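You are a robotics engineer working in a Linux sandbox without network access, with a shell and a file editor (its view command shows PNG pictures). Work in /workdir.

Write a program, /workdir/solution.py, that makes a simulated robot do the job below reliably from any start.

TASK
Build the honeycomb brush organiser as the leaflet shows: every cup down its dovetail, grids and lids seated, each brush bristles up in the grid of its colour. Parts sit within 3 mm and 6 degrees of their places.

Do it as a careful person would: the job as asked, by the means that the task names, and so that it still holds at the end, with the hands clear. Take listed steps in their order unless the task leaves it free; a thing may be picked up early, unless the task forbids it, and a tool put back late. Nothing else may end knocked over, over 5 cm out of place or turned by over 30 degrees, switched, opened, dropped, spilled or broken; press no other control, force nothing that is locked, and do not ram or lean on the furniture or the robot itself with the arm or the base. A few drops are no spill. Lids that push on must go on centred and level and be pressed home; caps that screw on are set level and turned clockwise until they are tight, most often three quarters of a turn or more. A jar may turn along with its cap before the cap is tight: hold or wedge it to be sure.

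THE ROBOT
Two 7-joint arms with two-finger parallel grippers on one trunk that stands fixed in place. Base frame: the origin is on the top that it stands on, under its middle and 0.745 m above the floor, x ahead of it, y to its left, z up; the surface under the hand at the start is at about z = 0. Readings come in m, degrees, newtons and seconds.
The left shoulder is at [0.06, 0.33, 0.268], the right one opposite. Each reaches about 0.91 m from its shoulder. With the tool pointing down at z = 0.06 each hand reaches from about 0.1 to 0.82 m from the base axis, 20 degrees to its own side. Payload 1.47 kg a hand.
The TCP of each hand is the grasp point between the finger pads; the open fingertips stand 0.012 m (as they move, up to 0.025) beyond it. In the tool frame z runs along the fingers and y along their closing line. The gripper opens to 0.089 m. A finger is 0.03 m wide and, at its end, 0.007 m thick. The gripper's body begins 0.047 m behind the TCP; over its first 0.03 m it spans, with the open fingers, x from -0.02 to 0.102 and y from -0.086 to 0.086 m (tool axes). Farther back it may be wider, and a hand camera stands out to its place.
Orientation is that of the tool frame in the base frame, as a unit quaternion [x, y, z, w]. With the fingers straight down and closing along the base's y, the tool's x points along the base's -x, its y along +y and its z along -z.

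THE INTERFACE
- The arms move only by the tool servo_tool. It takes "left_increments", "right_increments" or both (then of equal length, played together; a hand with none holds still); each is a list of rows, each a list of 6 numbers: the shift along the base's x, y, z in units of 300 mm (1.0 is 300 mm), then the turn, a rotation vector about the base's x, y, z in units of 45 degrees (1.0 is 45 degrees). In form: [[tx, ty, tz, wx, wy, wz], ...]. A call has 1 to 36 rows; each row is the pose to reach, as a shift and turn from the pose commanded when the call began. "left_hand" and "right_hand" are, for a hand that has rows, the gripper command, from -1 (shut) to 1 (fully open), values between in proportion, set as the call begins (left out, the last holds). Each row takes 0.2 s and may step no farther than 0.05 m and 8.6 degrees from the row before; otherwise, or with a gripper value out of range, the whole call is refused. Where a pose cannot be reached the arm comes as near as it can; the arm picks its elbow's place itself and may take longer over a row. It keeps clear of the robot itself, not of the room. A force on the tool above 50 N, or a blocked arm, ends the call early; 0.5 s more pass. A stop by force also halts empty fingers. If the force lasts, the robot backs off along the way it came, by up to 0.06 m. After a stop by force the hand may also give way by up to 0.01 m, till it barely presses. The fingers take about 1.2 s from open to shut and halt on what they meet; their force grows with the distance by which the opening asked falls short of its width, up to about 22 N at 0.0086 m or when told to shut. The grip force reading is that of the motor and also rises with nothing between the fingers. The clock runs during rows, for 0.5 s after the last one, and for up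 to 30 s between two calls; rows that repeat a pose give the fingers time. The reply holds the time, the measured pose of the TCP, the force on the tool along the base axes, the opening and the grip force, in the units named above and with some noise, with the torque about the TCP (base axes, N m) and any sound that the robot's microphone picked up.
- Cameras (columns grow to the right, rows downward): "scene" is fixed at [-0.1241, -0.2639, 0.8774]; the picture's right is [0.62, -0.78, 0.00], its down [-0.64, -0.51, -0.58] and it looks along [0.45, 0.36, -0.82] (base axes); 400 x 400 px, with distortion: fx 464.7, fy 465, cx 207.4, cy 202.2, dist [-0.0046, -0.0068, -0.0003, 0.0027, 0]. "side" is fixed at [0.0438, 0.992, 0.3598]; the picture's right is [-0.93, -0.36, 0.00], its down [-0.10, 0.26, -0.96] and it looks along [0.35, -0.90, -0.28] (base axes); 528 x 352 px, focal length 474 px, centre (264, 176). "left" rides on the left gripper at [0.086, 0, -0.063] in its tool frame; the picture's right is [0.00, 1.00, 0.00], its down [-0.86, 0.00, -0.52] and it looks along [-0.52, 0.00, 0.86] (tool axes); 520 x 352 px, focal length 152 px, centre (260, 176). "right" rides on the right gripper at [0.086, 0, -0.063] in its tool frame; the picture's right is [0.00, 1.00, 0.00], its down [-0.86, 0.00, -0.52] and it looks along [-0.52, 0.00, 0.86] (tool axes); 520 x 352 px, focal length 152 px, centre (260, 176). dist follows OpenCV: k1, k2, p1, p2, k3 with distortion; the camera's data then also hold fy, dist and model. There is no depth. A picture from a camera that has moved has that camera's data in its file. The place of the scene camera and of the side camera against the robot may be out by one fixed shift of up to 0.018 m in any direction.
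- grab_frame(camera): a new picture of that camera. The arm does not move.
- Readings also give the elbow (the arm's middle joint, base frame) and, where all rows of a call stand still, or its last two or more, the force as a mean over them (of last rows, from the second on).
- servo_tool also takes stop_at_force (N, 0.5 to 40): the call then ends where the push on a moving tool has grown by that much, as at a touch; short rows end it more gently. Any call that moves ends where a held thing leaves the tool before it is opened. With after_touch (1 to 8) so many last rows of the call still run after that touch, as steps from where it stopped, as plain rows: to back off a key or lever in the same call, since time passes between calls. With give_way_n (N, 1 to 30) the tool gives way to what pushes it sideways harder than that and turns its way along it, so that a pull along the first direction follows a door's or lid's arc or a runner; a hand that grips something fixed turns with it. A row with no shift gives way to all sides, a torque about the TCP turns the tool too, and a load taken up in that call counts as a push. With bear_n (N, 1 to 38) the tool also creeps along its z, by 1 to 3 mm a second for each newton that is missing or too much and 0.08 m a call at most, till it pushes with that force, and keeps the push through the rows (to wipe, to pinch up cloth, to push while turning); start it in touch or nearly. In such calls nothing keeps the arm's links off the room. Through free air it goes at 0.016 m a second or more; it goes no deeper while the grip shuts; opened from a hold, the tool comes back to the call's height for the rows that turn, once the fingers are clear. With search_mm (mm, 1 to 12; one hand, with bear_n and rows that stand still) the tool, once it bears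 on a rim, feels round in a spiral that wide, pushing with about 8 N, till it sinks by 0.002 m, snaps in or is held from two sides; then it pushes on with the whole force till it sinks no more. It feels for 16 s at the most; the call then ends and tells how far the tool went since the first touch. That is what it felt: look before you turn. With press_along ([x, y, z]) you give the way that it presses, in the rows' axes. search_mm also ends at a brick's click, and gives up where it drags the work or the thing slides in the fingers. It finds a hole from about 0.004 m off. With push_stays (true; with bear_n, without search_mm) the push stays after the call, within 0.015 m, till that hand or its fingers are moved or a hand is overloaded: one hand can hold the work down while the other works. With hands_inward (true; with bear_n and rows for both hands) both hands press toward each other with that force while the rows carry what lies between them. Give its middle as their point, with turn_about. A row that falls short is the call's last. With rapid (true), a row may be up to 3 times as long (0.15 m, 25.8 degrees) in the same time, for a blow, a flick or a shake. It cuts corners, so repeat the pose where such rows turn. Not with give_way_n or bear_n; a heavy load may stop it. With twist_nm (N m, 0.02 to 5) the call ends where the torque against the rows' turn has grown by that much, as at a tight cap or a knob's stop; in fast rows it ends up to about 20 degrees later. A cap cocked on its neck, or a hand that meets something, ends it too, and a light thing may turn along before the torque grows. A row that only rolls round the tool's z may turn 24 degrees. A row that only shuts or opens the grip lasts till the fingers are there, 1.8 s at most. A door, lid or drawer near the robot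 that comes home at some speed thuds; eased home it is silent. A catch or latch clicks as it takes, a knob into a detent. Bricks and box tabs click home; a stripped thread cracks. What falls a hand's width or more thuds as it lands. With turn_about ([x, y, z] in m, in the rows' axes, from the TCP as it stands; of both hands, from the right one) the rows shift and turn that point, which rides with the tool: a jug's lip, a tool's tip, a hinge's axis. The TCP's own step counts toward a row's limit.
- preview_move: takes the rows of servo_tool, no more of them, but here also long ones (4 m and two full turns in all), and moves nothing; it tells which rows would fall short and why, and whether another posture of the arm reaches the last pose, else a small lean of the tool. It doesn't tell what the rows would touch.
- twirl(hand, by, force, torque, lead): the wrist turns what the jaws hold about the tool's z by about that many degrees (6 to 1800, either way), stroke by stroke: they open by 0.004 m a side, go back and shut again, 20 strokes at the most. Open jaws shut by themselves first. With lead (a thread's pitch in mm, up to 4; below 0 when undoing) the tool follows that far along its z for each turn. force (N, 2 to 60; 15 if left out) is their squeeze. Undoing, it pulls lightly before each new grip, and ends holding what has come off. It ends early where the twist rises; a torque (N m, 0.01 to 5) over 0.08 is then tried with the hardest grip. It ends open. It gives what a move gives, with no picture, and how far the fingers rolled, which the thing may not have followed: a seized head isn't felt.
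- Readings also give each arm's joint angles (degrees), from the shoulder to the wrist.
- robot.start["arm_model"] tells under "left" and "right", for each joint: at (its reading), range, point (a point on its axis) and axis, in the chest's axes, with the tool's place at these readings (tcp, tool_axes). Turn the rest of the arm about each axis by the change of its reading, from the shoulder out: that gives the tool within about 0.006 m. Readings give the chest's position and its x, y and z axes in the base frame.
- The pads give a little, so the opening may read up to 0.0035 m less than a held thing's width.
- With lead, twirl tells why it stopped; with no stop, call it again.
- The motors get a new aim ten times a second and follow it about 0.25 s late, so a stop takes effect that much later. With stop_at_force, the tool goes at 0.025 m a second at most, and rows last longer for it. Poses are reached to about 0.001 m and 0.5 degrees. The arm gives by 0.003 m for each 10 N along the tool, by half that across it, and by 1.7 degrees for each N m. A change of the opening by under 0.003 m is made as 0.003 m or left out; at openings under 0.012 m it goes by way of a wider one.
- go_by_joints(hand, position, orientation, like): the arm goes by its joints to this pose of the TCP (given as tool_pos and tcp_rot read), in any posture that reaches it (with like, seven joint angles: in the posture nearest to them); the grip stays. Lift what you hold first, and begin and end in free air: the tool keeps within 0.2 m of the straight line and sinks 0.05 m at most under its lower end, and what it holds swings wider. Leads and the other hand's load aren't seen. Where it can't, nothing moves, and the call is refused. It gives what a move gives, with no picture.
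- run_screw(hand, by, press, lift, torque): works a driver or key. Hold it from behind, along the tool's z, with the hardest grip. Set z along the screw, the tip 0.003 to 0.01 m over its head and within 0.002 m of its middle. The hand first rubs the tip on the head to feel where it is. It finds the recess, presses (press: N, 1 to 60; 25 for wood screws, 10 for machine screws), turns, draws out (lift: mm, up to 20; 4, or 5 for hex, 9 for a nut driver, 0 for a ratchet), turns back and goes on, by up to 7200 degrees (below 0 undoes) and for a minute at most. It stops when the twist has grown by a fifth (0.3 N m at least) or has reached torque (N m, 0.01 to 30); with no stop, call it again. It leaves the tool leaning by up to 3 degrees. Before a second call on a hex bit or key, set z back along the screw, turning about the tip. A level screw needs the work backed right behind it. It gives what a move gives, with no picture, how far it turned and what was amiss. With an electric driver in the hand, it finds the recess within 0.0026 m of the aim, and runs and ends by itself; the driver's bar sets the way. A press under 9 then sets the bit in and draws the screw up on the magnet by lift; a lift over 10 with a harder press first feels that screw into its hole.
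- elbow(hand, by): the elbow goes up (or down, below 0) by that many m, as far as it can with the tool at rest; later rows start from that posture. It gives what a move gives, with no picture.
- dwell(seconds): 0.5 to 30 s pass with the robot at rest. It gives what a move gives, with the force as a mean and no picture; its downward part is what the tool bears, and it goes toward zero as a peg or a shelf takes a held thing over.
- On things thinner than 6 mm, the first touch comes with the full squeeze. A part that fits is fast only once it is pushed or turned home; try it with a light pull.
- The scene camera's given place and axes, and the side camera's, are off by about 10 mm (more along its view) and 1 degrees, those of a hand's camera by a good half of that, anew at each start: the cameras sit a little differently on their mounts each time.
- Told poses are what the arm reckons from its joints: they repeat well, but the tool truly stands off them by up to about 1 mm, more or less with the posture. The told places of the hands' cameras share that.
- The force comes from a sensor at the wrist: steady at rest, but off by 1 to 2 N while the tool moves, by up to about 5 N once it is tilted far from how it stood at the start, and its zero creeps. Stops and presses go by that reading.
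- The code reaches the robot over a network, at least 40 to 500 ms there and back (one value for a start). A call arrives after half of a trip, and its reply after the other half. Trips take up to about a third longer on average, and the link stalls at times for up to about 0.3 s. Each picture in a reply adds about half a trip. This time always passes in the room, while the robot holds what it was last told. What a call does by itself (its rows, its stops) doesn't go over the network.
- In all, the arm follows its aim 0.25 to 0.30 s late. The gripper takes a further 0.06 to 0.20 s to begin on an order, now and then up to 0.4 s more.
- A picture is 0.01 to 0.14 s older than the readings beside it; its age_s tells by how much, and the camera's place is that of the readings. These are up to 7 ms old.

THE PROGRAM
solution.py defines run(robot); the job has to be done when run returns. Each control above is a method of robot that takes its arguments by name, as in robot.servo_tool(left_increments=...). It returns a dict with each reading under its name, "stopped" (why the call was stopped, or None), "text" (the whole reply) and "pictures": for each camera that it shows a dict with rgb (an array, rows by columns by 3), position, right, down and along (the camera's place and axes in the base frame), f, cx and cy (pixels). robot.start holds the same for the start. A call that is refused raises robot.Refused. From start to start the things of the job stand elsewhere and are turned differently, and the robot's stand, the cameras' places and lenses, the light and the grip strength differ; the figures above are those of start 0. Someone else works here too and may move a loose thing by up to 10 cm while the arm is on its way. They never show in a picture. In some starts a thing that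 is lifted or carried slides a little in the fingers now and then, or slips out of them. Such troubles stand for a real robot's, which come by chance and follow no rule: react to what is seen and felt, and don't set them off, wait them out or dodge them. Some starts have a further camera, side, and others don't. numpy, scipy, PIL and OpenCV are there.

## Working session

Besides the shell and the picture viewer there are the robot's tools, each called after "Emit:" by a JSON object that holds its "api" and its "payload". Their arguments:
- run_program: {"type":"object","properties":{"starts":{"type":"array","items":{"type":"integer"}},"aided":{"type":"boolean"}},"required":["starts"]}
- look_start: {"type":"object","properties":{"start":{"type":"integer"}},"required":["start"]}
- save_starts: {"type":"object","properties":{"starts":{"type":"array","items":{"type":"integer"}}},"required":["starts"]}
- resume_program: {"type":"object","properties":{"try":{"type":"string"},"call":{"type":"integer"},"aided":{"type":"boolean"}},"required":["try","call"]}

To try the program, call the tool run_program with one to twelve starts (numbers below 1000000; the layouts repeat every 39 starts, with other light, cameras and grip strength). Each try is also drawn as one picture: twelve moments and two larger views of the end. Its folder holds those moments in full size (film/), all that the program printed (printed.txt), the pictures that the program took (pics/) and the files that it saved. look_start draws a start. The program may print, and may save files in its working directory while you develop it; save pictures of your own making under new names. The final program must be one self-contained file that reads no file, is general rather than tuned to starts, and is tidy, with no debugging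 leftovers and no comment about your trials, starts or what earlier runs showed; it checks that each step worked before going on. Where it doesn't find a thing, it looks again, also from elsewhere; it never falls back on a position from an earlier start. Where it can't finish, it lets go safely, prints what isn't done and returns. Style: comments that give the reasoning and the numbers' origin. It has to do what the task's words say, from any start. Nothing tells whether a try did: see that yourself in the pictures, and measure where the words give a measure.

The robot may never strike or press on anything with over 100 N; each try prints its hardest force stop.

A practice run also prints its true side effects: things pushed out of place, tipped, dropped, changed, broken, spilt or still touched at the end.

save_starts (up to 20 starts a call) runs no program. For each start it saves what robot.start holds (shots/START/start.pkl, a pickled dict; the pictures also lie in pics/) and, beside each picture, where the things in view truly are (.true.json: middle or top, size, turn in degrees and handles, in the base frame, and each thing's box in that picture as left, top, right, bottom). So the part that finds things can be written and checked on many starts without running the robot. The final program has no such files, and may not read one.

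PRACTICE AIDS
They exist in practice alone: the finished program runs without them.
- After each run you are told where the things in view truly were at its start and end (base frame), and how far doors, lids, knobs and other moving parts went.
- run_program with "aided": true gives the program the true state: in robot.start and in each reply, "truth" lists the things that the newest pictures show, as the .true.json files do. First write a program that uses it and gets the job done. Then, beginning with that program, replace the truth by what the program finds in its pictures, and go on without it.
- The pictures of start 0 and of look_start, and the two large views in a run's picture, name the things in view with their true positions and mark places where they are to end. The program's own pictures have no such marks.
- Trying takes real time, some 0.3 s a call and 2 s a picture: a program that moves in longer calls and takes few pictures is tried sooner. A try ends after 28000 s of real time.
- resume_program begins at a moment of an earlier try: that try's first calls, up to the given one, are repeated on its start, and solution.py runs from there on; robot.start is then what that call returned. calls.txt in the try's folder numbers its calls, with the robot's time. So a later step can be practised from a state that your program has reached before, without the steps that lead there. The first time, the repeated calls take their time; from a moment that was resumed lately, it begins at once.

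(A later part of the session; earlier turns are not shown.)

```bash
cd /workdir && sed -n 1,260p src/h_job.py
```

```text
# ----------------------------------------------------------------------------
# The organiser, as the leaflet shows it.
# ----------------------------------------------------------------------------
class Slot:
    """A place in the organiser, given from the part that carries it. period: the turn after which a part is alike."""

    def __init__(self, kind, base, offset, period):
        self.kind, self.base, self.offset, self.period = kind, base, offset, period
        self.thing = None

    @property
    def pose(self):
        return self.base.thing.pose @ self.offset

    @property
    def depth(self):
        """How far a part goes down from where it would land if it missed."""
        if self.kind in BRUSHES:
            return LID_TOP - self.offset[2, 3]
        return HUB_TOP - PLATE_TOP if self.kind in CUPS else PLUG

    def targets(self):
        """The part's equal poses, each with its cost. The last cup's neighbours leave the fingers no
        room to take it all the way: it is let go with its rail wholly in the dovetail."""
        if self.kind in CUPS:
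            return [(self.pose, 0), (lifted(self.pose, 0.014), 2.5)]
        return [(self.pose @ spin(z=turn), 0) for turn in range(0, 360, self.period)]

    def seat(self, thing):
        self.thing, thing.slot = thing, self

    def vacate(self):
        self.thing.slot, self.thing = None, None


def leaflet_slots(stand, shoulder):
    """The leaflet's steps in order. Angles are about the hub: 0 is to the right, 90 the back."""
    root = Slot("stand", None, None, 60)
    root.seat(stand)
    cups = {}
    for kind, angles in (("tall", (60, 120)), ("medium", (0, 180)), ("low", (240, 300))):
        # Of two cups the one nearer to the arm's foot goes first, while there are more ways to hold it.
        for angle in sorted(angles, key=lambda angle: np.linalg.norm(apply(stand.pose, heading(angle) * SEAT_RADIUS) - shoulder)):
            cups[angle] = Slot(kind, root, spin(z=angle) @ shift(SEAT_RADIUS, 0, PLATE_TOP) @ spin(z=180), 360)
    # Covers go on from the lowest up, brushes from the inside out, so that none is in the next one's way.
    covers = {angle: Slot(kind, cups[angle], shift(z=CUP_HEIGHT[cups[angle].kind] - PLUG) @ spin(z=180 - angle),
                          60 if kind == "lid" else 120)
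              for kind, angle in (("lid", 240), ("lid", 300), ("lid", 0), ("lid", 180), ("black grid", 120), ("purple grid", 60))}
    floor = CUP_FLOOR + PLUG - CUP_HEIGHT["tall"]
    brushes = [Slot(covers[angle].kind.replace("grid", "brush"), covers[angle], pose(heading(hole) * HOLE_RING + UP * floor), 15)
               for angle, hole in ((120, 30), (60, 150), (120, 150), (60, 30), (120, 270), (60, 270))]
    return [*cups.values(), *covers.values(), *brushes]


def resting_places(thing, spots):
    """Poses, with their costs, in which a part can be put down to be taken anew: upright if the hand
    can manage it, else as near to that as will do."""
    if thing.kind in CUPS:      # on its side, it lies on a flat other than the rail's
        ways = [(0, 0, 0)] + [(90, roll, 4) for roll in (60, 120, 180, 240, 300) if tilt_of(thing.pose) > 110]
    elif thing.kind in COVERS:  # from 50 degrees it still drops back onto its plug
        ways = [(0, 0, 0)] + [(tilt, roll, tilt / 15) for tilt in (25, 50) for roll in range(0, 360, 30) if tilt_of(thing.pose) > 60]
    else:
        ways = [(90, roll, 0) for roll in range(0, 360, 15)]
    places = []
    for (rank, spot), (tilt, roll, cost), yaw in itertools.product(enumerate(spots), ways, range(0, 360, 45)):
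        place = pose(spot, rotation((0, 0, yaw)) @ rotation((0, tilt, 0)) @ rotation((0, 0, roll))) @ shift(*-thing.shape.middle)
        places.append((lifted(place, -apply(place, thing.shape.skin)[:, 2].min()), cost + 0.3 * rank))
    return places


# ----------------------------------------------------------------------------
# The job.
# ----------------------------------------------------------------------------
TRIES = 9           # for one slot; putting a part down to take it anew counts as one
TOUCH = 5           # N: well above the 1 to 2 N by which the reading is off in motion


class Job:
    def __init__(self, robot):
        self.arms = [Arm(robot, "left"), Arm(robot, "right")]
        self.world = World()
        self.planner = Planner(self.world, self.arms)
        self.busy = self.arms[1]    # the one arm that is not at rest
        self.slots = []
        self.scans = 0
        self.lost_at = None         # where a part was last known that has gone from there

    # Getting about.
    def use(self, arm):
        if arm is not self.busy:
            self.travel(self.planner.rests[self.busy])
            self.busy = arm

    def travel(self, station, goal=None):
        """Swing the arm into the station's posture, at its pose or at a goal above that."""
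        arm, goal = station.arm, station.tool if goal is None else goal
        self.use(arm)
        joints = arm.solve(goal, station.joints)
        stops = arm.allows(joints) and self.planner.route(arm, goal, joints)
        log("travel", arm.name, show(goal), np.round(joints).astype(int).tolist() if stops else None, stops and len(stops)) #DEV
        try:
            if not stops:
                raise Unreachable("the %s arm has no clear way to its goal" % arm.name)
            for stop in stops[:-1]:
                arm.swing(arm.forward(stop)[0], stop)
            arm.swing(goal, joints)
        except Unreachable:
            self.planner.refused.append(station)
            raise

    def rise(self, arm, stand_off=0.0):
        """Draw the hand back along its fingers, then lift it above the things."""
        backed = arm.aim @ shift(z=-stand_off)
        goal = self.planner.above(backed, arm.gap, self.planner.space(arm.held), load_of(arm.held, arm.grasp))
        if stand_off:
            arm.glide(backed, 0.06)
        if gap_between(goal, backed)[0] > 0.002:
            arm.glide(goal, 0.1)

    def peek(self, arm, point, height, back, sides, pitch):
        """A picture from a viewpoint, as a list: empty if the arm cannot get there."""
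        station = self.planner.viewpoint(arm, point, height, back, sides, pitch)
        try:
            if station:
                self.travel(station)
                return [arm.look()]
        except Unreachable as setback:
            log("no view", setback) #DEV
            pass
        return []

    def look_round(self, arm, point, count=3):
        """Pictures of a point from several sides."""
        outward = bearing(point - arm.shoulder) + 25 * self.scans
        sides = np.linspace(-120, 120, count) * (1 if (arm.joints[6] > 0) == (arm.name == "right") else -1)
        return [view for side in sides
                for view in self.peek(arm, point, 0.25, 0.08, outward + side + np.array([0, 25, -25]), 5)]

    def nearer_arm(self, point):
        return self.busy if self.busy.held else self.arms[int(point[1] < -0.05)]

    # Finding things.
    def scan(self, arm):
        """Pictures from 0.3 m up, in a zigzag over the arm's half of the table. Each new scan takes other places."""
        ys = np.arange(0.1, 0.7, 0.08) if arm.name == "left" else np.arange(-0.36, 0.1, 0.08)
        views = []
        for k, y in enumerate(ys + 0.02 * (self.scans // 2)):
            point = np.array([0.25 if (k + self.scans) % 2 else 0.41, y, 0])
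            views += self.peek(arm, point, 0.3, 0, bearing(arm.shoulder - point) + np.array([35, -35, 80, -80]), 15)
        return views

    def calibrate(self, arm, middle, views):
        """Take the hub from four sides and slants, and fit the camera's place on the hand to that."""
        outward = bearing(middle - arm.shoulder)
        for side, pitch, back, height in ((120, 10, 0.02, 0.29), (40, -25, 0.07, 0.23), (-40, 0, 0.05, 0.275), (-120, -25, 0.09, 0.23)):
            side *= 1 if arm.name == "left" else -1
            for turn in (0, 30, -30):
                taken = self.peek(arm, middle, height, back, [outward + side + turn], pitch)
                views += taken
                if taken:
                    break
        fits = [(view, find_stand([view], middle, 0.025)) for view in views
                if view.arm is arm and np.linalg.norm((view.camera[:3, 3] - middle)[:2]) < 0.2]
        sightings = [(view, fit.pose) for view, fit in fits if fit]
        if len(sightings) < 2:
            raise Setback("the %s camera does not see the stand well enough" % arm.name)
        if self.world.stand:
            fit = calibrate(arm, sightings, self.world.stand.pose, 0.7)
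        else:
            start = upright(np.median([place[:3, 3] for _, place in sightings], axis=0) * (1, 1, 0), yaw_of(sightings[-1][1]))
            fit = calibrate(arm, sightings, start, 10)
        log("calibrated", arm.name, len(sightings), "%.2f" % fit.support, show(fit.pose), diff(np.eye(4), arm.camera_error)) #DEV
        if fit.support < 0.45:
            arm.camera_error = np.eye(4)
            raise Setback("the %s camera's views of the stand do not agree" % arm.name)
        return fit.pose

    def survey(self):
        """Find the stand, calibrate both cameras on it, and find the leaflet and the parts."""
        left, right = self.arms
        self.world.things.clear()
        self.world.stand = None
        views = self.scan(left)
        fits = [find_stand([view], view.camera[:3, 3], 0.16) for view in views if view.camera[1, 3] < 0.45]
        fit = max(filter(None, fits), key=lambda fit: fit.support * np.sqrt(fit.seen), default=None)
        if not fit:
            raise Setback("the stand is not in sight")
        place = self.calibrate(left, fit.pose[:3, 3] * (1, 1, 0), views)
        # The stand is alike from six sides. Its back, for the tall cups, is the side away from the robot.
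        self.world.stand = self.world.add("stand", like_turn(place, spin(z=-90)))
        views += self.scan(right)
        self.calibrate(right, place[:3, 3], views)
        leaflet = find_leaflet(views)
        if not leaflet:
            raise Setback("the leaflet is not in sight")
        self.world.add("leaflet", leaflet.pose)
        self.world.note_bare_table(views)
        self.world.seek(views)
        self.slots = leaflet_slots(self.world.stand, left.shoulder)
        self.report() #DEV
        if any(map(self.world.missing, KIT)):
            self.search_table()
        self.planner.ceiling = BOARD_TOP + CUP_HEIGHT["tall"] + 0.005

    def report(self): #DEV
        log("world", "; ".join(t.kind + show(t.pose) + (str(t.rail_votes.round().astype(int).tolist()) if t.kind in CUPS else "") for t in self.world.things), "missing", [k for k in KIT if self.world.missing(k)]) #DEV

    def search_table(self):
        self.scans += 1
        views = [view for arm in (self.busy, self.planner.other(self.busy)) for view in self.scan(arm)]
        self.world.review(views)
        self.world.seek(views)
        self.report() #DEV

    def search_near(self, point):
        """Look for missing parts round a point: someone may have moved one by 0.1 m, or it fell there."""
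        views = self.look_round(self.nearer_arm(point), point, 4)
        self.world.review(views)
        self.world.seek(views, np.maximum(point[:2] - 0.15, TABLE[0]), np.minimum(point[:2] + 0.15, TABLE[1]))
        self.report() #DEV

    def lose(self, thing, why):
        self.world.things.remove(thing)
        self.lost_at = thing.middle
        raise Setback("the %s %s" % (thing.kind, why))

    def sight(self, arm, thing):
        """Settle a loose part's pose in a new picture."""
        view, others, before = arm.look(), self.world.bodies(thing), thing.pose
        slack = (2, 2, 1, 1.5, 1.5, 0.01) if thing.kind in BRUSHES else (3, 3, 2, 3, 3, 4)
        fit = refine(fitting_shape(thing.kind), thing.pose, [view], others, slack)
        log("sight", thing.kind, "%.2f %d" % (fit.support, fit.seen), "like %.2f" % likeness(thing.kind, fit.pose, [view], others), diff(before, fit.pose)) #DEV
        if fit.support < 0.35:
            self.lose(thing, "is not where it was")
        thing.pose = fit.pose
        if thing.kind in CUPS:
            thing.weigh_rail([view], others)
            log("rail", thing.rail_votes.round().astype(int).tolist()) #DEV
        if gap_between(before, thing.pose)[1] > 20:
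            raise Setback("the %s is turned otherwise than it seemed" % thing.kind)

    def follow_stand(self, arm, view):
        if not self.world.track_stand([view]):
            self.rise(arm)
            self.world.track_stand(self.look_round(arm, self.world.stand.pose[:3, 3]), search_round=True)
            raise Setback("the stand is not where it was")

    def sight_held(self, arm, view):
        """Measure how the part sits in the fingers. It can shift along the pads and pivot between them."""
        thing, grasp = arm.held, arm.grasp
        if arm.gap < grasp.width - 0.005:
            raise Setback("the fingers have closed further")
        pads, roll = grasp.tool @ shift(z=0.015), 5 if thing.kind in COVERS else 0.7
        slack = (1.5, 0.7, 1.5, 0.7, 3, roll)
        thing.pose = before = view.tool @ inverse(grasp.tool)
        fit = refine(thing.shape, before, [view], (), slack, WIDE, pads)
        log("held", thing.kind, "%.2f %d" % (fit.support, fit.seen), diff(inverse(view.tool) @ before @ pads, inverse(view.tool) @ fit.pose @ pads)) #DEV
        if fit.support < 0.45:
```

```bash
cd /workdir && sed -n 260,500p src/h_job.py; cat tools/lib.py tools/dry.py tools/rec.py tools/show.py build.sh py
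```

```text
        if fit.support < 0.45:
            slides = [lifted(before @ pads @ spin(y=pivot) @ inverse(pads), -drop)
                      for drop in np.arange(0, 0.021, 0.004) for pivot in range(-20, 21, 5)]
            fit = max((refine(thing.shape, slid, [view], (), slack, WIDE, pads) for slid in slides), key=lambda fit: fit.support)
            log("  slid", "%.2f %d" % (fit.support, fit.seen), diff(inverse(view.tool) @ before @ pads, inverse(view.tool) @ fit.pose @ pads)) #DEV
        thing.pose, grasp.tool = fit.pose, inverse(fit.pose) @ view.tool

    # Taking and leaving parts.
    def pick(self, thing, grasp, station):
        arm = station.arm

        def backed():
            return thing.pose @ grasp.tool @ shift(z=-grasp.stand_off)

        self.travel(station, self.planner.above(lifted(backed(), 0.04), grasp.opening, self.planner.space()))
        arm.set_gap(grasp.opening)
        self.sight(arm, thing)
        if not arm.can_follow([backed(), thing.pose @ grasp.tool]):
            self.planner.refused.append(station)
            raise Unreachable("the %s hand cannot get down to the %s" % (arm.name, thing.kind))
        arm.glide(backed(), 0.1)
        self.sight(arm, thing)
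        if gap_between(arm.tool, backed())[0] > 0.0015:
            arm.glide(backed())
        left = arm.probe(thing.pose @ grasp.tool, TOUCH)
        log("down", diff(thing.pose @ grasp.tool, arm.tool), arm.force) #DEV
        if left > 0.003:
            self.rise(arm, grasp.stand_off)
            self.lose(thing, "or something beside it stopped the fingers")
        arm.set_gap(0)
        log("grip %.4f" % arm.gap, arm.force) #DEV
        if not -0.0045 < arm.gap - grasp.width < 0.003:     # the pads give by up to 3.5 mm
            arm.set_gap(grasp.opening)
            self.rise(arm, grasp.stand_off)
            self.lose(thing, "is not between the fingers")
        # The jaws centre the part, whatever the pictures said.
        held = inverse(arm.tool) @ thing.pose
        held[1, 3] = inverse(grasp.tool)[1, 3]
        held[:3, :3] = grasp.tool[:3, :3].T
        arm.held, arm.grasp = thing, copy.copy(grasp)
        arm.grasp.tool = inverse(held)
        self.rise(arm)

    def let_go(self, arm):
        thing, grasp = arm.held, arm.grasp
        thing.pose = arm.tool @ inverse(grasp.tool)
        arm.held = None
        arm.set_gap(grasp.width + RELEASE)
        self.rise(arm, grasp.stand_off)
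        return thing

    def put_down(self, arm):
        """Put the held part on a free spot of the table."""
        thing = arm.held
        places = resting_places(thing, self.world.free_spots(thing))
        way = self.planner.transfer([thing], places, arm)
        if not way:
            raise Setback("there is no spot to put the %s down" % thing.kind)
        _, grasp, _, k, station = way
        log("put down", thing.kind, show(places[k][0])) #DEV
        self.travel(station, self.planner.above(station.tool, arm.gap, self.planner.space(thing), load_of(thing, grasp)))
        self.sight_held(arm, arm.look())
        rest = places[k][0] @ grasp.tool
        arm.glide(lifted(rest, 0.025), 0.1)
        arm.probe(lifted(rest, -0.001), 3)
        self.let_go(arm)
        self.sight(arm, thing)

    def aim_at(self, arm, slot):
        """Measure the held part and its place in one picture, so that the camera's errors cancel."""
        view = arm.look()
        self.sight_held(arm, view)
        self.follow_stand(arm, view)
        base = slot.base.thing
        if base is not self.world.stand:
            fit = refine(base.shape, base.pose, [view], self.world.bodies(base), (0.7, 0.7, 0.01, 0.01, 0.01, 1), NARROW)
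            log("base %.2f %d" % (fit.support, fit.seen), diff(base.pose, fit.pose)) #DEV
            if fit.support > 0.4:
                base.pose = fit.pose

    def insert(self, slot, k, station, misses):
        arm = station.arm
        thing, space = arm.held, self.planner.space(arm.held)

        def seat():
            return slot.targets()[k][0] @ arm.grasp.tool

        self.travel(station, self.planner.above(station.tool, arm.gap, space, load_of(thing, arm.grasp)))
        self.aim_at(arm, slot)
        distance, angle = gap_between(seat(), station.tool)
        if distance > 0.008 or angle > 8:
            raise Setback("the %s or its place has shifted" % thing.kind)
        # Wait just above what borders on the way down; a cover, higher, so as not to hide its cup.
        top = space.top(slot.pose[:3, 3], 0.009 if slot.kind in BRUSHES else 0.036)
        wait = max(top + 0.007, slot.pose[2, 3] + 0.042 * (slot.kind in COVERS)) - slot.targets()[k][0][2, 3]
        if not arm.can_follow([lifted(seat(), wait), seat()]):
            self.planner.refused.append(station)
            raise Unreachable("the %s hand cannot get down to the stand" % arm.name)
        for _ in range(3):
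            arm.glide(lifted(seat(), wait), 0.08)
            self.aim_at(arm, slot)
            distance, angle = gap_between(arm.tool, lifted(seat(), wait))
            if distance < 0.002 and angle < 1.5:
                break
        arm.servo([lifted(seat(), wait)])
        arm.probe(lifted(seat(), -0.001), TOUCH)
        log("probe", diff(seat(), arm.tool), arm.force) #DEV

        def height():
            return (arm.tool @ inverse(arm.grasp.tool))[2, 3] - slot.targets()[k][0][2, 3]

        if 0.002 < height() < slot.depth - 0.004:    # it has entered and rubs
            arm.probe(lifted(arm.tool, -height() - 0.001), 3 * TOUCH, give_way_n=2)
            log("push", diff(seat(), arm.tool), arm.force) #DEV
        elif height() > 0.002 and misses:
            arm.servo([arm.aim] * 3, bear_n=8, search_mm=4, press_along=[0, 0, -1])
            log("search", diff(seat(), arm.tool), arm.force) #DEV
            if 0.002 < height() < slot.depth - 0.004:
                arm.probe(lifted(arm.tool, -height() - 0.001), 3 * TOUCH, give_way_n=2)
        if height() > 0.003:
            raise Setback("the %s does not go down into its place" % thing.kind)
        self.let_go(arm)
        thing.pose = pose((*thing.pose[:2, 3], slot.pose[2, 3]), slot.pose[:3, :3])
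        view = arm.look()
        self.follow_stand(arm, view)
        if not self.is_seated(thing, slot, [view]):
            raise Setback("the %s is not seated" % thing.kind)
        slot.seat(thing)

    def is_seated(self, thing, slot, views):
        """Measure a part against its place, with a margin on the task's 3 mm and 6 degrees."""
        others = self.world.bodies(thing)
        fit = refine(thing.shape, thing.pose, views, others, (2, 2, 3, 3, 3, 0.01 if thing.kind in BRUSHES else 3))
        middle = shift(*thing.shape.middle * UP)
        distance, angle = gap_between(fit.pose @ middle, slot.pose @ middle)
        log("seated?", thing.kind, "%.2f %d" % (fit.support, fit.seen), diff(slot.pose @ middle, fit.pose @ middle)) #DEV
        if fit.support < 0.3 or distance > 0.003 or angle > 5:
            thing.pose = fit.pose
            return False
        if thing.kind not in BRUSHES:
            level = pose((*fit.pose[:2, 3], slot.pose[2, 3]), slot.pose[:3, :3])
            thing.pose = refine(thing.shape, level, views, others, (1.5, 1.5, 0.01, 0.01, 0.01, 2), NARROW).pose
        return True

    # The order of work.
    def in_the_way(self, slot):
        """Loose parts that lie in a slot or over it."""
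        reach = 0.012 if slot.kind in BRUSHES else 0.036
        return [thing for thing in self.world.loose() if thing is not self.busy.held
                and np.hypot(*(thing.skin - slot.pose[:3, 3]).T[:2]).min() < reach]

    def fetch(self, slot):
        """Take a part for the slot; failing that, one that has to be put elsewhere first."""
        if self.lost_at is not None:
            point, self.lost_at = self.lost_at, None
            self.search_near(point)
        if not self.world.loose(slot.kind):
            self.search_table()
        parts, blockers = self.world.loose(slot.kind), self.in_the_way(slot)
        if not parts:
            raise Setback("no %s is in sight" % slot.kind)
        way = self.planner.transfer([part for part in parts if set(blockers) <= {part}], slot.targets(), self.busy)
        neighbours = [thing for thing in self.world.loose(*CUPS, *COVERS) if thing not in parts
                      and min(np.linalg.norm(thing.middle - part.middle) for part in parts) < 0.1]
        for thing in blockers + parts + neighbours:
            way = way or self.planner.transfer([thing], resting_places(thing, self.world.free_spots(thing)), self.busy)
        if not way:
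            self.search_near(parts[0].middle)
            raise Setback("no grasp fits a %s" % slot.kind)
        thing, grasp, station, _, end = way
        log("PICK", thing.kind, show(thing.pose), station.arm.name, "grasp", show(grasp.tool @ spin(x=180)), "cost %.1f %.1f %.1f" % (grasp.cost, station.cost, end.cost), "to", show(end.tool @ inverse(grasp.tool))) #DEV
        self.pick(thing, grasp, station)

    def deliver(self, slot, misses):
        arm = self.busy
        way = (arm.held.kind == slot.kind and misses < 3 and not self.in_the_way(slot)
               and self.planner.transfer([arm.held], slot.targets(), arm))
        if way:
            self.insert(slot, way[3], way[4], misses)
        else:
            self.put_down(arm)

    def recover(self):
        """After a setback: learn whether the hand still holds its part, and lift it clear."""
        arm = self.busy
        if arm.held:
            arm.set_gap(0)
            if arm.gap < 0.004:
                self.world.things.remove(arm.held)
                self.lost_at, arm.held = arm.tool[:3, 3], None
                print("The part has slipped out of the fingers.")
        self.rise(arm)

    def attempt(self, step):
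        try:
            step()
            return True
        except Setback as setback:
            print("Setback: %s." % setback)
        try:
            self.recover()
        except Setback as setback:
            print("Setback: %s." % setback)
        return False

    def fill(self, slot):
        misses = 0
        for _ in range(TRIES):
            if slot.thing or not slot.base.thing:
                return
            if not self.busy.held:
                misses = 0
                self.attempt(lambda: self.fetch(slot))
            if self.busy.held:
                misses += not self.attempt(lambda: self.deliver(slot, misses))

    def work(self):
        for self.scans in range(3):
            if self.attempt(self.survey):
                break
        for slot in self.slots:
            self.fill(slot)


def run(robot):
    job = Job(robot)
    job.work()
    job.attempt(lambda: job.travel(job.planner.rests[job.busy]))
    print("Not done:", [slot.kind for slot in job.slots if not slot.thing])
import sys,glob,pickle,json,numpy as np,os
sys.path.insert(0,'/workdir/tools')
np.set_printoptions(precision=3,suppress=True,linewidth=200)
from show import load
for _f in sorted(glob.glob('/workdir/src/*.py')):
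    exec(compile(open(_f).read(),_f,'exec'),globals())
class Fake:
    class Refused(Exception): pass
    def __init__(s,start): s.start=start
def replay(d):
    C=load(d); rb=Fake(C[0][2]); A={n:Arm(rb,n) for n in('left','right')}; V=[]
    for i,(n,k,r) in enumerate(C):
        if 'left_tool_pos' in r:
            for a in A.values(): a.take(r)
        for c,p in (r.get('pictures') or {}).items():
            if c in A: v=View(p,A[c]); v.n=i; V.append(v)
    return C,A,V
def ray(v,px):
    c=v.camera; return c[:3,3],c[:3,:3]@np.array([*((np.array(px)-v.centre)/v.focal),1])
def tri(obs):
    M=np.zeros((3,3));b=np.zeros(3)
    for o,d in obs:
        d=d/np.linalg.norm(d);P=np.eye(3)-np.outer(d,d);M+=P;b+=P@o
    return np.linalg.solve(M,b)
def montage(ims,out,nc=3,s=1):
    ims=[cv2.resize(np.ascontiguousarray(i),None,fx=s,fy=s,interpolation=cv2.INTER_CUBIC) if s!=1 else i for i in ims]
    H=max(i.shape[0] for i in ims);W=max(i.shape[1] for i in ims)
    ims=[cv2.copyMakeBorder(i,0,H-i.shape[0],0,W-i.shape[1],0) for i in ims]
    nc=min(nc,len(ims))
    while len(ims)%nc: ims.append(ims[0]*0)
    cv2.imwrite(out,np.vstack([np.hstack(ims[k:k+nc]) for k in range(0,len(ims),nc)])[...,::-1])
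def truth(start):
    return start['truth']
def draw(v,items,s=2,others=()):
    im=cv2.resize(v.rgb,None,fx=s,fy=s,interpolation=cv2.INTER_CUBIC)
    for k,(shape,T) in enumerate(items):
        m=v.visible_edges(shape,T,[o for o in items if o[1] is not T]+list(others))
        px=(v.pixels(apply(inverse(v.camera)@T,m[:,:3]))+.5)*s-.5
        for p in px: cv2.circle(im,(int(p[0]*16),int(p[1]*16)),12,((255,0,0),(0,200,255),(255,255,0),(0,255,0))[k%4],-1,cv2.LINE_AA,4)
    return im
def survey(s,d=None,verbose=False):
    C,A,V=replay(d or f'runs/006_start{s}')
    S=np.array([t for t in C[0][2]['truth'] if 'stand' in t['name']][0]['centre'])*[1,1,0]
    stand=None
    for a in A.values():
        sg=[]
        for v in V:
            if v.arm is a and np.linalg.norm((v.camera[:3,3]-S)[:2])<.2:
                f=find_stand([v],S,.02)
                if f: sg.append((v,f.pose))
        first=stand is None
        if first: stand=upright(np.mean([p[:3,3] for _,p in sg],0)*[1,1,0],yaw_of(sg[0][1]))
        f=calibrate(a,sg,stand,10 if first else .7)
        if verbose: print(s,a.name,len(sg),'sup %.2f'%f.support,(f.pose[:3,3]-S)*1000,a.camera_error[:3,3]*1000,rotvec_of(a.camera_error))
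        if first: stand=f.pose
    return C,A,V,stand
NAMES={'tall':'tall','medium':'medium','low':'low','lid':'lid','black brush grid':'black grid','purple brush grid':'purple grid','black eye':'black brush','purple cheek':'purple brush','stand':'stand'}
def kind_of(t): return [v for k,v in NAMES.items() if k in t['name']][0]
def compare(W,tr,verbose=True):
    bad=0
    for t in tr:
        k=kind_of(t); c=[th for th in W.of_kind(k)]
        if not c: print('   MISSING',k); bad+=1; continue
        def cen(th): return apply(th.pose,(.003 if k in CUPS else 0,0,th.shape.middle[2]))
        th=min(c,key=lambda th:np.linalg.norm(cen(th)-t['centre'])); e=(cen(th)-t['centre'])*1000
        per={'lid':60,'stand':60}.get(k,120 if 'grid' in k else 360)
        dy=wrap(bearing(th.pose[:3,0])-t['yaw']-(180 if k in CUPS else 0),per) if k not in BRUSHES else 0
        flag=np.linalg.norm(e)>2.5 or abs(dy)>4 or abs(tilt_of(th.pose)-t['tilt'])>3
        bad+=flag
        if flag or verbose: print('  ','!!' if flag else '  ',k,e.round(1),'yaw %.0f tilt %.0f/%d'%(dy,tilt_of(th.pose),t['tilt']),th.rail_votes.round(0) if k in CUPS else '')
    return bad
def resurvey(d,upto=None):
    """calibrated views of a job's run"""
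    C,A,V=replay(d); S=np.array([t for t in C[0][2]['truth'] if 'stand' in t['name']][0]['centre'])*[1,1,0] if 'truth' in C[0][2] else None
    import re
    for l in open(d+'/printed.txt'):
        m=re.search(r'calibrated (\w+) .*\((.*) y(.*) t0\) d\((.*)\|(.*)\)',l)
        if m:
            A[m[1]].camera_error=nudge([*map(float,m[4].split()),*map(float,m[5].split())])
            if m[1]=='left': stand=like_turn(upright([*map(float,m[2].split())],float(m[3])),spin(z=-90))
    t=0
    for i,(n,k,r) in enumerate(C):
        t=r.get('time',t)
        for v in V:
            if v.n==i: v.t=t
    return C,A,[v for v in V if v.n>0],stand
from lib import *
import time
def world_from_truth(s):
    T={}
    for f in glob.glob(f'shots/{s}/pics/*.true.json'):
        for t in json.load(open(f))['things']: T[(t['name'],tuple(t['centre']))]=t
    W=World()
    for t in T.values():
        k=kind_of(t); c=np.array(t['centre'])
        if k=='stand': W.stand=W.add(k,like_turn(upright(c*[1,1,0],t['yaw']),spin(z=-90))); continue
        P=upright(c,t['yaw']+(180 if k in CUPS else 0))@shift(-.003 if k in CUPS else 0,0,-SHAPES[k].middle[2])
        if t['tilt']>40: P[2,3]=0
        W.add(k,P)
    W.place_rack()
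    xs=[apply(t.pose,t.shape.skin)[:,0].max() for t in W.things]
    W.add('leaflet',pose((max(.5,max(xs)+.005),.22,0),rotation((0,30,0))))
    return W
def dry(s,W=None,verbose=True):
    st=pickle.load(open(f'shots/{s}/start.pkl','rb')); J=Job(Fake(st)); 
    J.world=W=W or world_from_truth(s); P=J.planner; P.world=W; P.ceiling=.105
    for a in J.arms: a.joints=P.rests[a].joints; a.tool=P.rests[a].tool
    busy=J.arms[0]; slots=leaflet_slots(W.stand,busy.shoulder); t0=time.process_time(); out=[]; travel=0
    def go(a,goal,near):
        nonlocal travel
        q=a.solve(goal,near); r=a.allows(q) and P.route(a,goal,q)
        if not r: out.append('NOROUTE')
        else:
            travel+=sum(np.abs(x-y).max() for x,y in zip([a.joints]+r,r))
            if len(r)>1: out.append('[%d]'%len(r))
        a.joints,a.tool=q,goal
    for sl in slots:
        parts=W.loose(sl.kind)
        if not parts:
            parts=[W.add(sl.kind,upright((.35,.75,0) if sl.kind in CUPS else (.22,-.08,.008) if sl.kind in COVERS else (.3,-.3,.008),17*s))]
        way=P.transfer(parts,sl.targets(),busy)
        if not way:
            out.append('NOPLAN '+sl.kind); th=parts[0]; th.pose=sl.pose; sl.seat(th); continue
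        th,g,a,k,b=way; arm=a.arm
        if arm is not busy: go(busy,P.rests[busy].tool,P.rests[busy].joints); busy=arm
        arm.gap=g.opening
        go(arm,P.above(lifted(a.tool@shift(z=-g.stand_off),.04),g.opening,P.space()),a.joints)
        arm.held,arm.grasp=th,g; arm.gap=g.width
        arm.tool=P.above(a.tool,g.width,P.space(th),load_of(th,g)); arm.joints=arm.solve(arm.tool,a.joints)
        go(arm,P.above(b.tool,g.width,P.space(th),load_of(th,g)),b.joints)
        arm.held=None; th.pose=sl.pose; sl.seat(th)
        arm.tool=P.above(b.tool@shift(z=-g.stand_off),g.width,P.space()); arm.joints=arm.solve(arm.tool,b.joints)
        out.append('%s%s:%.1f/%.1f/%.1f%s%s'%(sl.kind[:2],arm.name[0].upper(),g.cost,a.cost,b.cost,'F'*int(abs(a.joints[4])>100),'f'*int(abs(b.joints[4])>100))+('^' if k and sl.kind in CUPS else ''))
    print(s,'cpu %.0f travel %.0fs'%(time.process_time()-t0,travel/45),' '.join(out),flush=True)
if __name__=='__main__':
    for s in map(int,sys.argv[1:]): dry(s)


# ---- development only: record every call ----
import pickle as _pk, time as _tm, traceback as _tb
class _Rec:
    def __init__(s,robot):
        s._r=robot; s.start=robot.start; s.Refused=robot.Refused; s.f=open('calls.pkl','wb'); s.n=0; s.t=0; s.truth=None
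        _pk.dump(('start',{},dict(robot.start,pictures={c:dict(p) for c,p in robot.start['pictures'].items()})),s.f)
    def __getattr__(s,name):
        def call(**k):
            try: r=getattr(s._r,name)(**k)
            except s.Refused as e:
                _pk.dump((name,k,{'refused':str(e)}),s.f); s.f.flush(); print('   REFUSED',name,str(e)[:300]); raise
            s.n+=1; s.t=r.get('time',s.t); s.truth=r.get('truth',s.truth)
            _pk.dump((name,k,dict(r,pictures={c:dict(p) for c,p in (r.get('pictures') or {}).items()})),s.f); s.f.flush()
            if r.get('stopped') and 'as much as was asked' not in r['stopped']: print('   STOP',s.n,name,r['stopped'][:200])
            for l in r.get('text','').split('\n'):
                if 'sound' in l or 'heard' in l or 'thud' in l: print('   SOUND',s.n,l[:200])
            return r
        return call
_run=run
def run(robot):
    t=_tm.time(); c=_tm.process_time(); rec=_Rec(robot)
    global DEV; DEV=rec
    try: _run(rec)
    finally: print('calls',rec.n,'sim',rec.t,'real',round(_tm.time()-t),'cpu',round(_tm.process_time()-c))
import sys,pickle,numpy as np
def load(d):
    out=[]
    with open(d+'/calls.pkl','rb') as f:
        while True:
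            try: out.append(pickle.load(f))
            except EOFError: break
    return out
if __name__=='__main__':
    np.set_printoptions(precision=3,suppress=True,linewidth=200)
    C=load(sys.argv[1]); a,b=(int(sys.argv[2]),int(sys.argv[3])) if len(sys.argv)>3 else (0,len(C))
    for i,(n,k,r) in list(enumerate(C))[a:b]:
        if n=='grab_frame': print(i,n,k); continue
        kk={x:(np.round(v,3).tolist() if x in('position',) else np.round(v).astype(int).tolist() if x=='like' else (len(v),np.round(np.array(v[-1])*([300]*3+[45]*3),1).tolist()) if 'increments' in x else v) for x,v in k.items() if x!='orientation'}
        h=k.get('hand') or ('left' if 'left_increments' in k else 'right')
        if 'refused' in r: print(i,n,kk,'REFUSED',r['refused'][:200]); continue
        if h+'_tool_pos' not in r: print(i,n,kk,r.get('text','')[:200]); continue
        print(i,n,kk,'| t',r.get('time'),np.array(r[h+'_tool_pos']),'q',np.round(r[h+'_joint angles']).astype(int).tolist(),'F',r[h+'_wrist_force'],'gap',r[h+'_finger_gap'],(r.get('stopped') or '')[:60])
#!/bin/bash
# build.sh [final]
cd /workdir
if [ "$1" = final ]; then cat src/*.py | grep -v '#DEV$' > solution.py; else cat src/*.py tools/rec.py > solution.py; fi
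python -m py_compile solution.py && wc -l solution.py
#!/bin/bash
cd /workdir; PYTHONPATH=$PYTHONPATH:/workdir/tools OMP_NUM_THREADS=1 OPENBLAS_NUM_THREADS=1 exec python "$@"
```

View /workdir/start0/pics/000_scene.png

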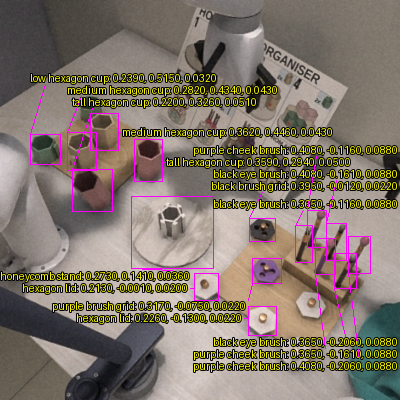

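```bash
cd /workdir && ls runs runs/012_start1 runs/012_start1/film && head -150 runs/012_start1/printed.txt | cut -c1-260
```

```text
runs:
003_start0
004_start2
005_start2
006_start0
006_start22
006_start4
006_start9
007_start9
008_start9
009_start9
010_start9
011_start2
012_start1
012_start3

runs/012_start1:
calls.pkl
calls.txt
film
film.png
pics
printed.txt
solution.py

runs/012_start1/film:
00_0s.png
01_39s.png
02_104s.png
03_158s.png
04_227s.png
05_326s.png
06_454s.png
07_626s.png
08_862s.png
09_1009s.png
10_1182s.png
11_1352s.png
0 travel right (0.205 -0.777 0.300 y-2 t180) [-72, -2, 0, 107, 0, 75, 0] 2
5 travel left (0.456 0.149 0.217 y47 t165) [18, -1, 0, 120, 15, 69, -122] 1
6 travel left (0.300 0.224 0.217 y42 t165) [13, -35, 0, 149, 13, 75, -129] 1
9 travel left (0.434 0.322 0.217 y69 t165) [-6, -12, 0, 131, 14, 69, -124] 1
12 travel left (0.258 0.406 0.217 y83 t165) [-34, -46, 0, 155, 11, 81, -133] 1
14 travel left (0.405 0.487 0.217 y94 t165) [-32, -11, 0, 131, 14, 68, -124] 1
17 travel left (0.265 0.565 0.217 y77 t165) [-53, -19, 0, 136, 6, 76, -159] 1
20 travel left (0.432 0.643 0.217 y71 t165) [-43, 14, 0, 99, 7, 80, -155] 1
22 travel left (0.244 0.727 0.217 y95 t165) [-69, 5, 0, 111, 7, 77, -156] 1
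24 travel left (0.363 0.160 0.213 y-82 t170) [34, -17, 0, 136, -8, 68, 136] 1
33 travel left (0.322 0.203 0.210 y-162 t155) [15, -17, 0, 136, 14, 82, 29] 1
36 travel left (0.338 0.245 0.212 y-12 t180) [17, -36, 0, 151, 0, 64, -45] 1
39 travel left (0.366 0.223 0.210 y38 t155) [33, -35, 0, 155, -29, 55, -92] 1
42 calibrated left 8 0.84 (0.353 0.209 0.000 y3 t0) d(1.0 -6.4 2.0|-0.2 -0.1 0.2)
42 travel left (0.205 0.777 0.300 y-146 t180) [-72, -2, 0, 107, 0, 75, 0] 1
46 travel right (0.427 -0.295 0.217 y75 t165) [13, -13, 0, 132, -14, 69, 124] 1
50 travel right (0.244 -0.213 0.217 y95 t165) [45, -45, 0, 155, -12, 80, 133] 1
52 travel right (0.398 -0.134 0.217 y100 t165) [37, -9, 0, 128, -14, 68, 123] 1
54 travel right (0.209 -0.067 0.217 y128 t165) [70, -26, 0, 143, -13, 71, 127] 1
56 travel right (0.377 0.018 0.217 y120 t165) [54, 5, 0, 112, -15, 69, 120] 1
58 travel right (0.197 0.080 0.217 y143 t165) [78, -2, 0, 120, -15, 68, 122] 1
60 travel right (0.324 0.255 0.213 y122 t170) [69, 44, 0, 55, -8, 87, 128] 1
63 travel right (0.320 0.196 0.210 y-158 t155) [57, 46, 0, 53, 15, 102, 36] 1
67 travel right (0.360 0.174 0.212 y-175 t180) [59, 23, 0, 89, 0, 68, -42] 1
70 travel right (0.367 0.209 0.210 y2 t155) [67, 23, 0, 95, -28, 55, -99] 1
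72 calibrated right 5 0.72 (0.353 0.209 0.000 y-118 t0) d(3.7 -1.5 5.9|0.5 -0.4 0.1)
72 world stand(0.353 0.209 0.000 y-117 t0); leaflet(0.488 0.128 0.000 y6 t30); black brush(0.364 -0.067 0.008 y6 t1); black brush(0.364 -0.156 0.007 y-1 t1); purple brush(0.365 -0.112 0.009 y20 t0); purple brush(0.407 -0.066 0.009 y-4 t0); tall(0.239 0.352 0.0
72 travel right (0.298 -0.406 0.217 y-44 t165) [-23, -32, 0, 146, 5, 80, -160] 2
106 travel right (0.431 -0.343 0.217 y-72 t165) [-10, -13, 0, 132, 14, 69, -124] 1
108 travel right (0.297 -0.248 0.217 y-46 t165) [8, -37, 0, 151, 12, 76, -130] 1
110 travel right (0.454 -0.170 0.217 y-49 t165) [15, -3, 0, 122, 15, 68, -122] 1
112 travel right (0.311 -0.066 0.217 y-23 t165) [39, -14, 0, 133, 14, 69, -124] 1
115 travel right (0.370 0.094 0.217 y127 t165) [60, 15, 0, 99, -15, 72, 118] 1
122 travel right (0.205 -0.777 0.300 y-2 t180) [-72, -2, 0, 107, 0, 75, 0] 4
132 travel left (0.308 0.133 0.217 y30 t165) [30, -23, 0, 141, 14, 71, -126] 2
138 travel left (0.447 0.236 0.217 y57 t165) [6, -8, 0, 127, 14, 68, -123] 1
140 travel left (0.284 0.318 0.217 y60 t165) [-9, -43, 0, 154, 12, 79, -132] 1
142 travel left (0.420 0.406 0.217 y82 t165) [-20, -14, 0, 133, 14, 69, -124] 1
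144 travel left (0.232 0.484 0.217 y105 t165) [-54, -42, 0, 153, 12, 78, -132] 1
147 travel left (0.392 0.564 0.217 y106 t165) [-42, -6, 0, 126, 14, 68, -123] 1
150 travel left (0.205 0.629 0.217 y133 t165) [-73, -20, 0, 139, 14, 70, -126] 1
152 travel left (0.373 0.716 0.217 y123 t165) [-57, 10, 0, 106, 15, 70, -119] 1
154 world stand(0.353 0.209 0.000 y-117 t0); leaflet(0.488 0.128 0.000 y6 t30); black brush(0.364 -0.067 0.008 y6 t1); black brush(0.364 -0.156 0.007 y-1 t1); purple brush(0.365 -0.112 0.009 y20 t0); purple brush(0.407 -0.066 0.009 y-4 t0); tall(0.239 0.352 0.
154 PICK tall (0.391 0.369 0.007 y-86 t0) left grasp (0.000 0.000 0.092 y-30 t0) cost 0.0 0.0 0.0 to (0.381 0.165 0.012 y123 t0)
154 travel left (0.391 0.370 0.176 y174 t180) [-7, -23, 0, 149, 1, 54, -123] 1
159 sight tall 0.74 77 like 1.00 d(-0.5 0.3 0.7|0.4 0.1 0.0)
159 rail [23, -5, 1, 2, -6, -14]
161 sight tall 0.72 84 like 1.00 d(-0.2 0.2 0.1|0.2 -0.1 -0.4)
161 rail [28, -6, 1, 2, -7, -15]
164 down d(-0.1 -0.2 -0.1|-0.0 0.2 0.4) [-0.2  0.2 -0.2]
166 grip 0.0511 [-0.1  0.  -0.2]
168 travel left (0.381 0.165 0.223 y-166 t180) [27, -21, 0, 138, 0, 62, 120] 1
174 held tall 0.75 96 d(-1.2 1.1 1.2|0.4 0.5 0.3)
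174 stand 0.81 95 d(-0.1 -0.3 0.0|-0.0 -0.0 -0.0)
176 held tall 0.74 96 d(-0.0 0.0 0.0|0.1 0.0 0.1)
176 stand 0.80 97 d(0.0 0.5 0.0|-0.0 0.0 0.0)
181 probe d(0.6 0.3 -1.0|-0.2 -0.3 -0.2) [ 0.8  0.3 -0.9]
185 stand 0.78 98 d(0.1 -0.1 0.0|-0.0 0.0 0.0)
185 seated? tall 0.78 76 d(0.2 0.2 0.6|-0.9 -0.2 1.0)
185 PICK tall (0.239 0.352 0.007 y-90 t16) left grasp (-0.000 0.000 0.103 y30 t0) cost 0.3 1.0 0.7 to (0.405 0.212 0.012 y-177 t0)
185 travel left (0.241 0.317 0.171 y66 t164) [51, -63, -25, 167, -33, 87, -12] 1
191 sight tall 0.78 77 like 1.00 d(-0.0 0.3 0.6|0.5 0.1 -0.1)
191 rail [22, -14, -14, -8, -4, 1]
193 sight tall 0.76 84 like 1.00 d(0.2 -0.2 -0.2|-0.2 -0.1 0.4)
193 rail [27, -14, -15, -8, -4, -1]
195 down d(0.9 -0.2 0.2|0.1 0.1 -0.2) [ 0.1 -0.6  0. ]
197 grip 0.0511 [-0.3 -0.7  0.2]
200 travel left (0.405 0.211 0.234 y146 t180) [19, -20, 0, 136, 0, 64, -128] 1
203 held tall 0.69 95 d(-0.1 1.1 -0.6|-0.3 0.2 0.1)
203 stand 0.82 172 d(-0.2 -0.1 0.0|-0.0 -0.0 -0.2)
205 held tall 0.70 95 d(-0.1 0.2 0.0|0.1 -0.1 0.0)
205 stand 0.78 178 d(0.1 -0.1 0.0|-0.0 -0.0 -0.0)
211 probe d(-0.4 1.0 0.5|0.3 -0.1 -0.2) [-1.2  1.4  0.1]
215 stand 0.75 190 d(-0.1 0.0 0.0|0.0 -0.0 0.1)
215 seated? tall 0.68 69 d(-0.2 0.1 -0.6|-1.3 2.1 1.2)
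215 PICK medium (0.413 0.467 0.007 y130 t1) left grasp (0.000 0.000 0.070 y-30 t0) cost 0.0 0.0 0.8 to (0.328 0.162 0.012 y62 t0)
215 travel left (0.412 0.468 0.154 y-19 t179) [-22, -12, 0, 143, 1, 49, 78] 1
222 sight medium 0.77 77 like 1.00 d(-0.4 0.8 1.2|0.2 0.4 -0.3)
222 rail [12, -3, -6, -3, -2, -2]
224 sight medium 0.74 80 like 1.00 d(-0.0 0.4 0.2|-0.1 0.1 -0.8)
224 rail [18, -4, -6, -3, -3, -4]
227 down d(0.0 -0.0 -0.3|0.2 0.2 -0.4) [-0.2  0.1 -0.1]
229 grip 0.0517 [-0.3  0.1  0.1]
231 travel left (0.328 0.162 0.201 y72 t180) [32, -29, 0, 149, 0, 60, 65] 1
234 held medium 0.74 93 d(-0.2 1.0 -0.3|-0.0 -0.1 -0.4)
234 stand 0.77 229 d(0.5 0.2 0.0|-0.0 0.0 0.1)
235 held medium 0.74 93 d(-0.0 0.2 0.0|0.1 0.0 -0.4)
235 stand 0.75 234 d(-0.2 -0.4 0.0|-0.0 0.0 0.0)
242 probe d(0.9 0.2 0.7|0.2 0.2 -0.3) [0.7 0.8 3.5]
247 stand 0.71 227 d(0.4 0.3 0.0|-0.0 0.0 0.1)
247 seated? medium 0.84 53 d(-0.4 0.7 0.7|-0.5 0.3 -1.7)
247 PICK medium (0.221 0.482 0.008 y-55 t0) left grasp (-0.000 0.000 0.070 y30 t0) cost 0.0 0.8 0.8 to (0.377 0.256 0.012 y-117 t0)
247 travel left (0.221 0.483 0.154 y-34 t180) [-43, -50, 0, 169, 0, 62, -68] 1
252 sight medium 0.81 76 like 0.85 d(0.4 -0.4 1.2|0.3 0.3 -0.3)
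252 rail [32, -14, -6, 0, 0, -7]
254 sight medium 0.77 80 like 1.00 d(0.2 0.3 0.3|0.0 0.1 0.2)
254 rail [39, -16, -8, 0, 0, -8]
256 down d(-0.2 0.1 -0.2|0.2 0.1 -0.0) [-0.2  0.   0.3]
259 grip 0.0511 [-0.3 -0.1  0.4]
261 travel left (0.377 0.257 0.200 y85 t180) [13, -27, 0, 147, 0, 60, -74] 1
263 held medium 0.76 93 d(-0.1 1.2 0.3|-0.1 0.0 0.1)
263 stand 0.80 296 d(-0.3 -0.5 0.0|0.0 -0.0 -0.1)
265 held medium 0.78 93 d(-0.1 0.1 0.1|0.1 -0.0 -0.0)
265 stand 0.79 297 d(-0.1 0.0 0.0|0.0 -0.0 -0.0)
268 probe d(0.5 -0.4 87.7|0.1 0.0 0.1) [-0.4  0.2 -0.2]
Setback: the medium does not go down into its place.
270 travel left (0.378 0.256 0.201 y-46 t180) [13, -27, 0, 147, 0, 60, -74] 1
271 held medium 0.77 93 d(-0.1 0.1 0.1|0.0 0.1 -0.1)
271 stand 0.81 299 d(0.1 -0.0 0.0|0.0 -0.0 -0.0)
273 held medium 0.79 93 d(0.1 -0.0 -0.1|-0.0 -0.0 0.0)
273 stand 0.79 295 d(-0.1 -0.1 0.0|0.0 -0.0 0.0)
276 probe d(1.5 -0.4 88.3|-0.1 0.0 0.2) [-0.6  0.2  0.9]
288 search d(1.8 3.3 8.0|1.0 -0.2 0.8) [-0.4  0.  -0.2]
294 stand 0.68 292 d(0.3 -0.1 0.0|0.0 -0.0 -0.3)
294 seated? medium 0.77 53 d(2.3 3.3 0.9|0.1 1.3 1.0)
Setback: the medium is not seated.
294 PICK medium (0.379 0.259 0.013 y-117 t1) left grasp (-0.000 0.000 0.070 y30 t0) cost 0.0 0.4 0.8 to (0.378 0.255 0.012 y-118 t0)
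294 travel left (0.381 0.258 0.159 y-101 t179) [12, -21, 0, 150, 0, 53, -74] 1
296 sight medium 0.75 50 like 1.00 d(1.6 -0.2 -0.3|-0.3 -1.3 -0.2)
296 rail [40, -17, -8, 0, 0, -9]
298 sight medium 0.64 47 like 1.00 d(1.9 -1.5 -0.2|-1.2 -1.6 -0.2)
298 rail [39, -19, -8, 0, 0, -9]
301 down d(-0.8 0.0 -0.2|0.1 0.1 -0.1) [-0.4  0.   0.2]
303 grip 0.0517 [-0.3 -0.1  0.4]
305 travel left (0.378 0.256 0.200 y-48 t180) [13, -27, 0, 147, 0, 60, -75] 1
306 held medium 0.79 92 d(-0.5 1.2 -0.3|-1.1 -2.0 0.1)
306 stand 0.78 299 d(0.1 0.2 0.0|0.0 -0.0 -0.0)
308 held medium 0.78 92 d(-0.3 0.2 0.2|-0.0 -0.1 -0.2)
308 stand 0.76 295 d(-0.0 -0.3 0.0|0.0 -0.0 -0.0)
314 probe d(-1.1 0.1 11.6|-0.1 0.1 -0.3) [-0.9  0.2 -0.4]
315 push d(-0.9 0.2 0.9|-0.1 0.3 -0.3) [-2.1  0.4  4.2]
321 stand 0.71 296 d(-0.1 0.2 0.0|0.0 -0.0 -0.1)
321 seated? medium 0.76 53 d(-0.6 -0.8 0.5|0.2 0.4 0.2)
321 PICK low (0.289 0.587 0.008 y171 t0) left grasp (0.000 0.000 0.048 y-30 t0) cost 0.0 0.0 1.2 to (0.300 0.207 0.012 y2 t0)
321 travel left (0.290 0.586 0.150 y14 t180) [-48, -18, 0, 149, 0, 49, 93] 1
327 sight low 0.71 74 like 1.00 d(0.5 0.0 0.7|-0.3 -0.5 -0.1)
327 rail [15, -9, -9, -6, -5, -3]
329 sight low 0.71 79 like 1.00 d(-0.5 0.1 0.3|-0.5 -0.1 0.2)
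329 rail [22, -12, -9, -6, -8, -4]
332 down d(0.4 0.5 0.3|-0.0 0.3 -0.1) [-0.1  0.   0.2]
334 grip 0.0511 [ 0.1 -0.1  0.1]
336 travel left (0.300 0.207 0.179 y-53 t180) [27, -39, 0, 159, 0, 60, -1] 1
339 held low 0.71 89 d(-0.4 1.1 -0.1|-0.4 -0.3 -0.1)
339 stand 0.71 349 d(0.2 -0.0 0.0|0.0 0.0 0.1)
341 held low 0.74 90 d(-0.1 0.1 0.1|-0.1 -0.0 -0.2)
341 stand 0.63 336 d(0.2 0.3 0.0|0.0 -0.0 -0.1)
347 probe d(-0.1 -0.4 0.7|0.0 0.0 -0.1) [-0.3 -0.1  0.7]
352 stand 0.67 344 d(0.1 -0.3 0.0|0.0 0.0 0.1)
352 seated? low 0.69 47 d(-0.2 0.4 -0.0|0.2 0.9 -0.3)
352 PICK low (0.360 0.598 0.007 y7 t15) left grasp (-0.000 0.000 0.048 y30 t0) cost 0.0 0.0 1.1 to (0.325 0.253 0.012 y-58 t0)
```

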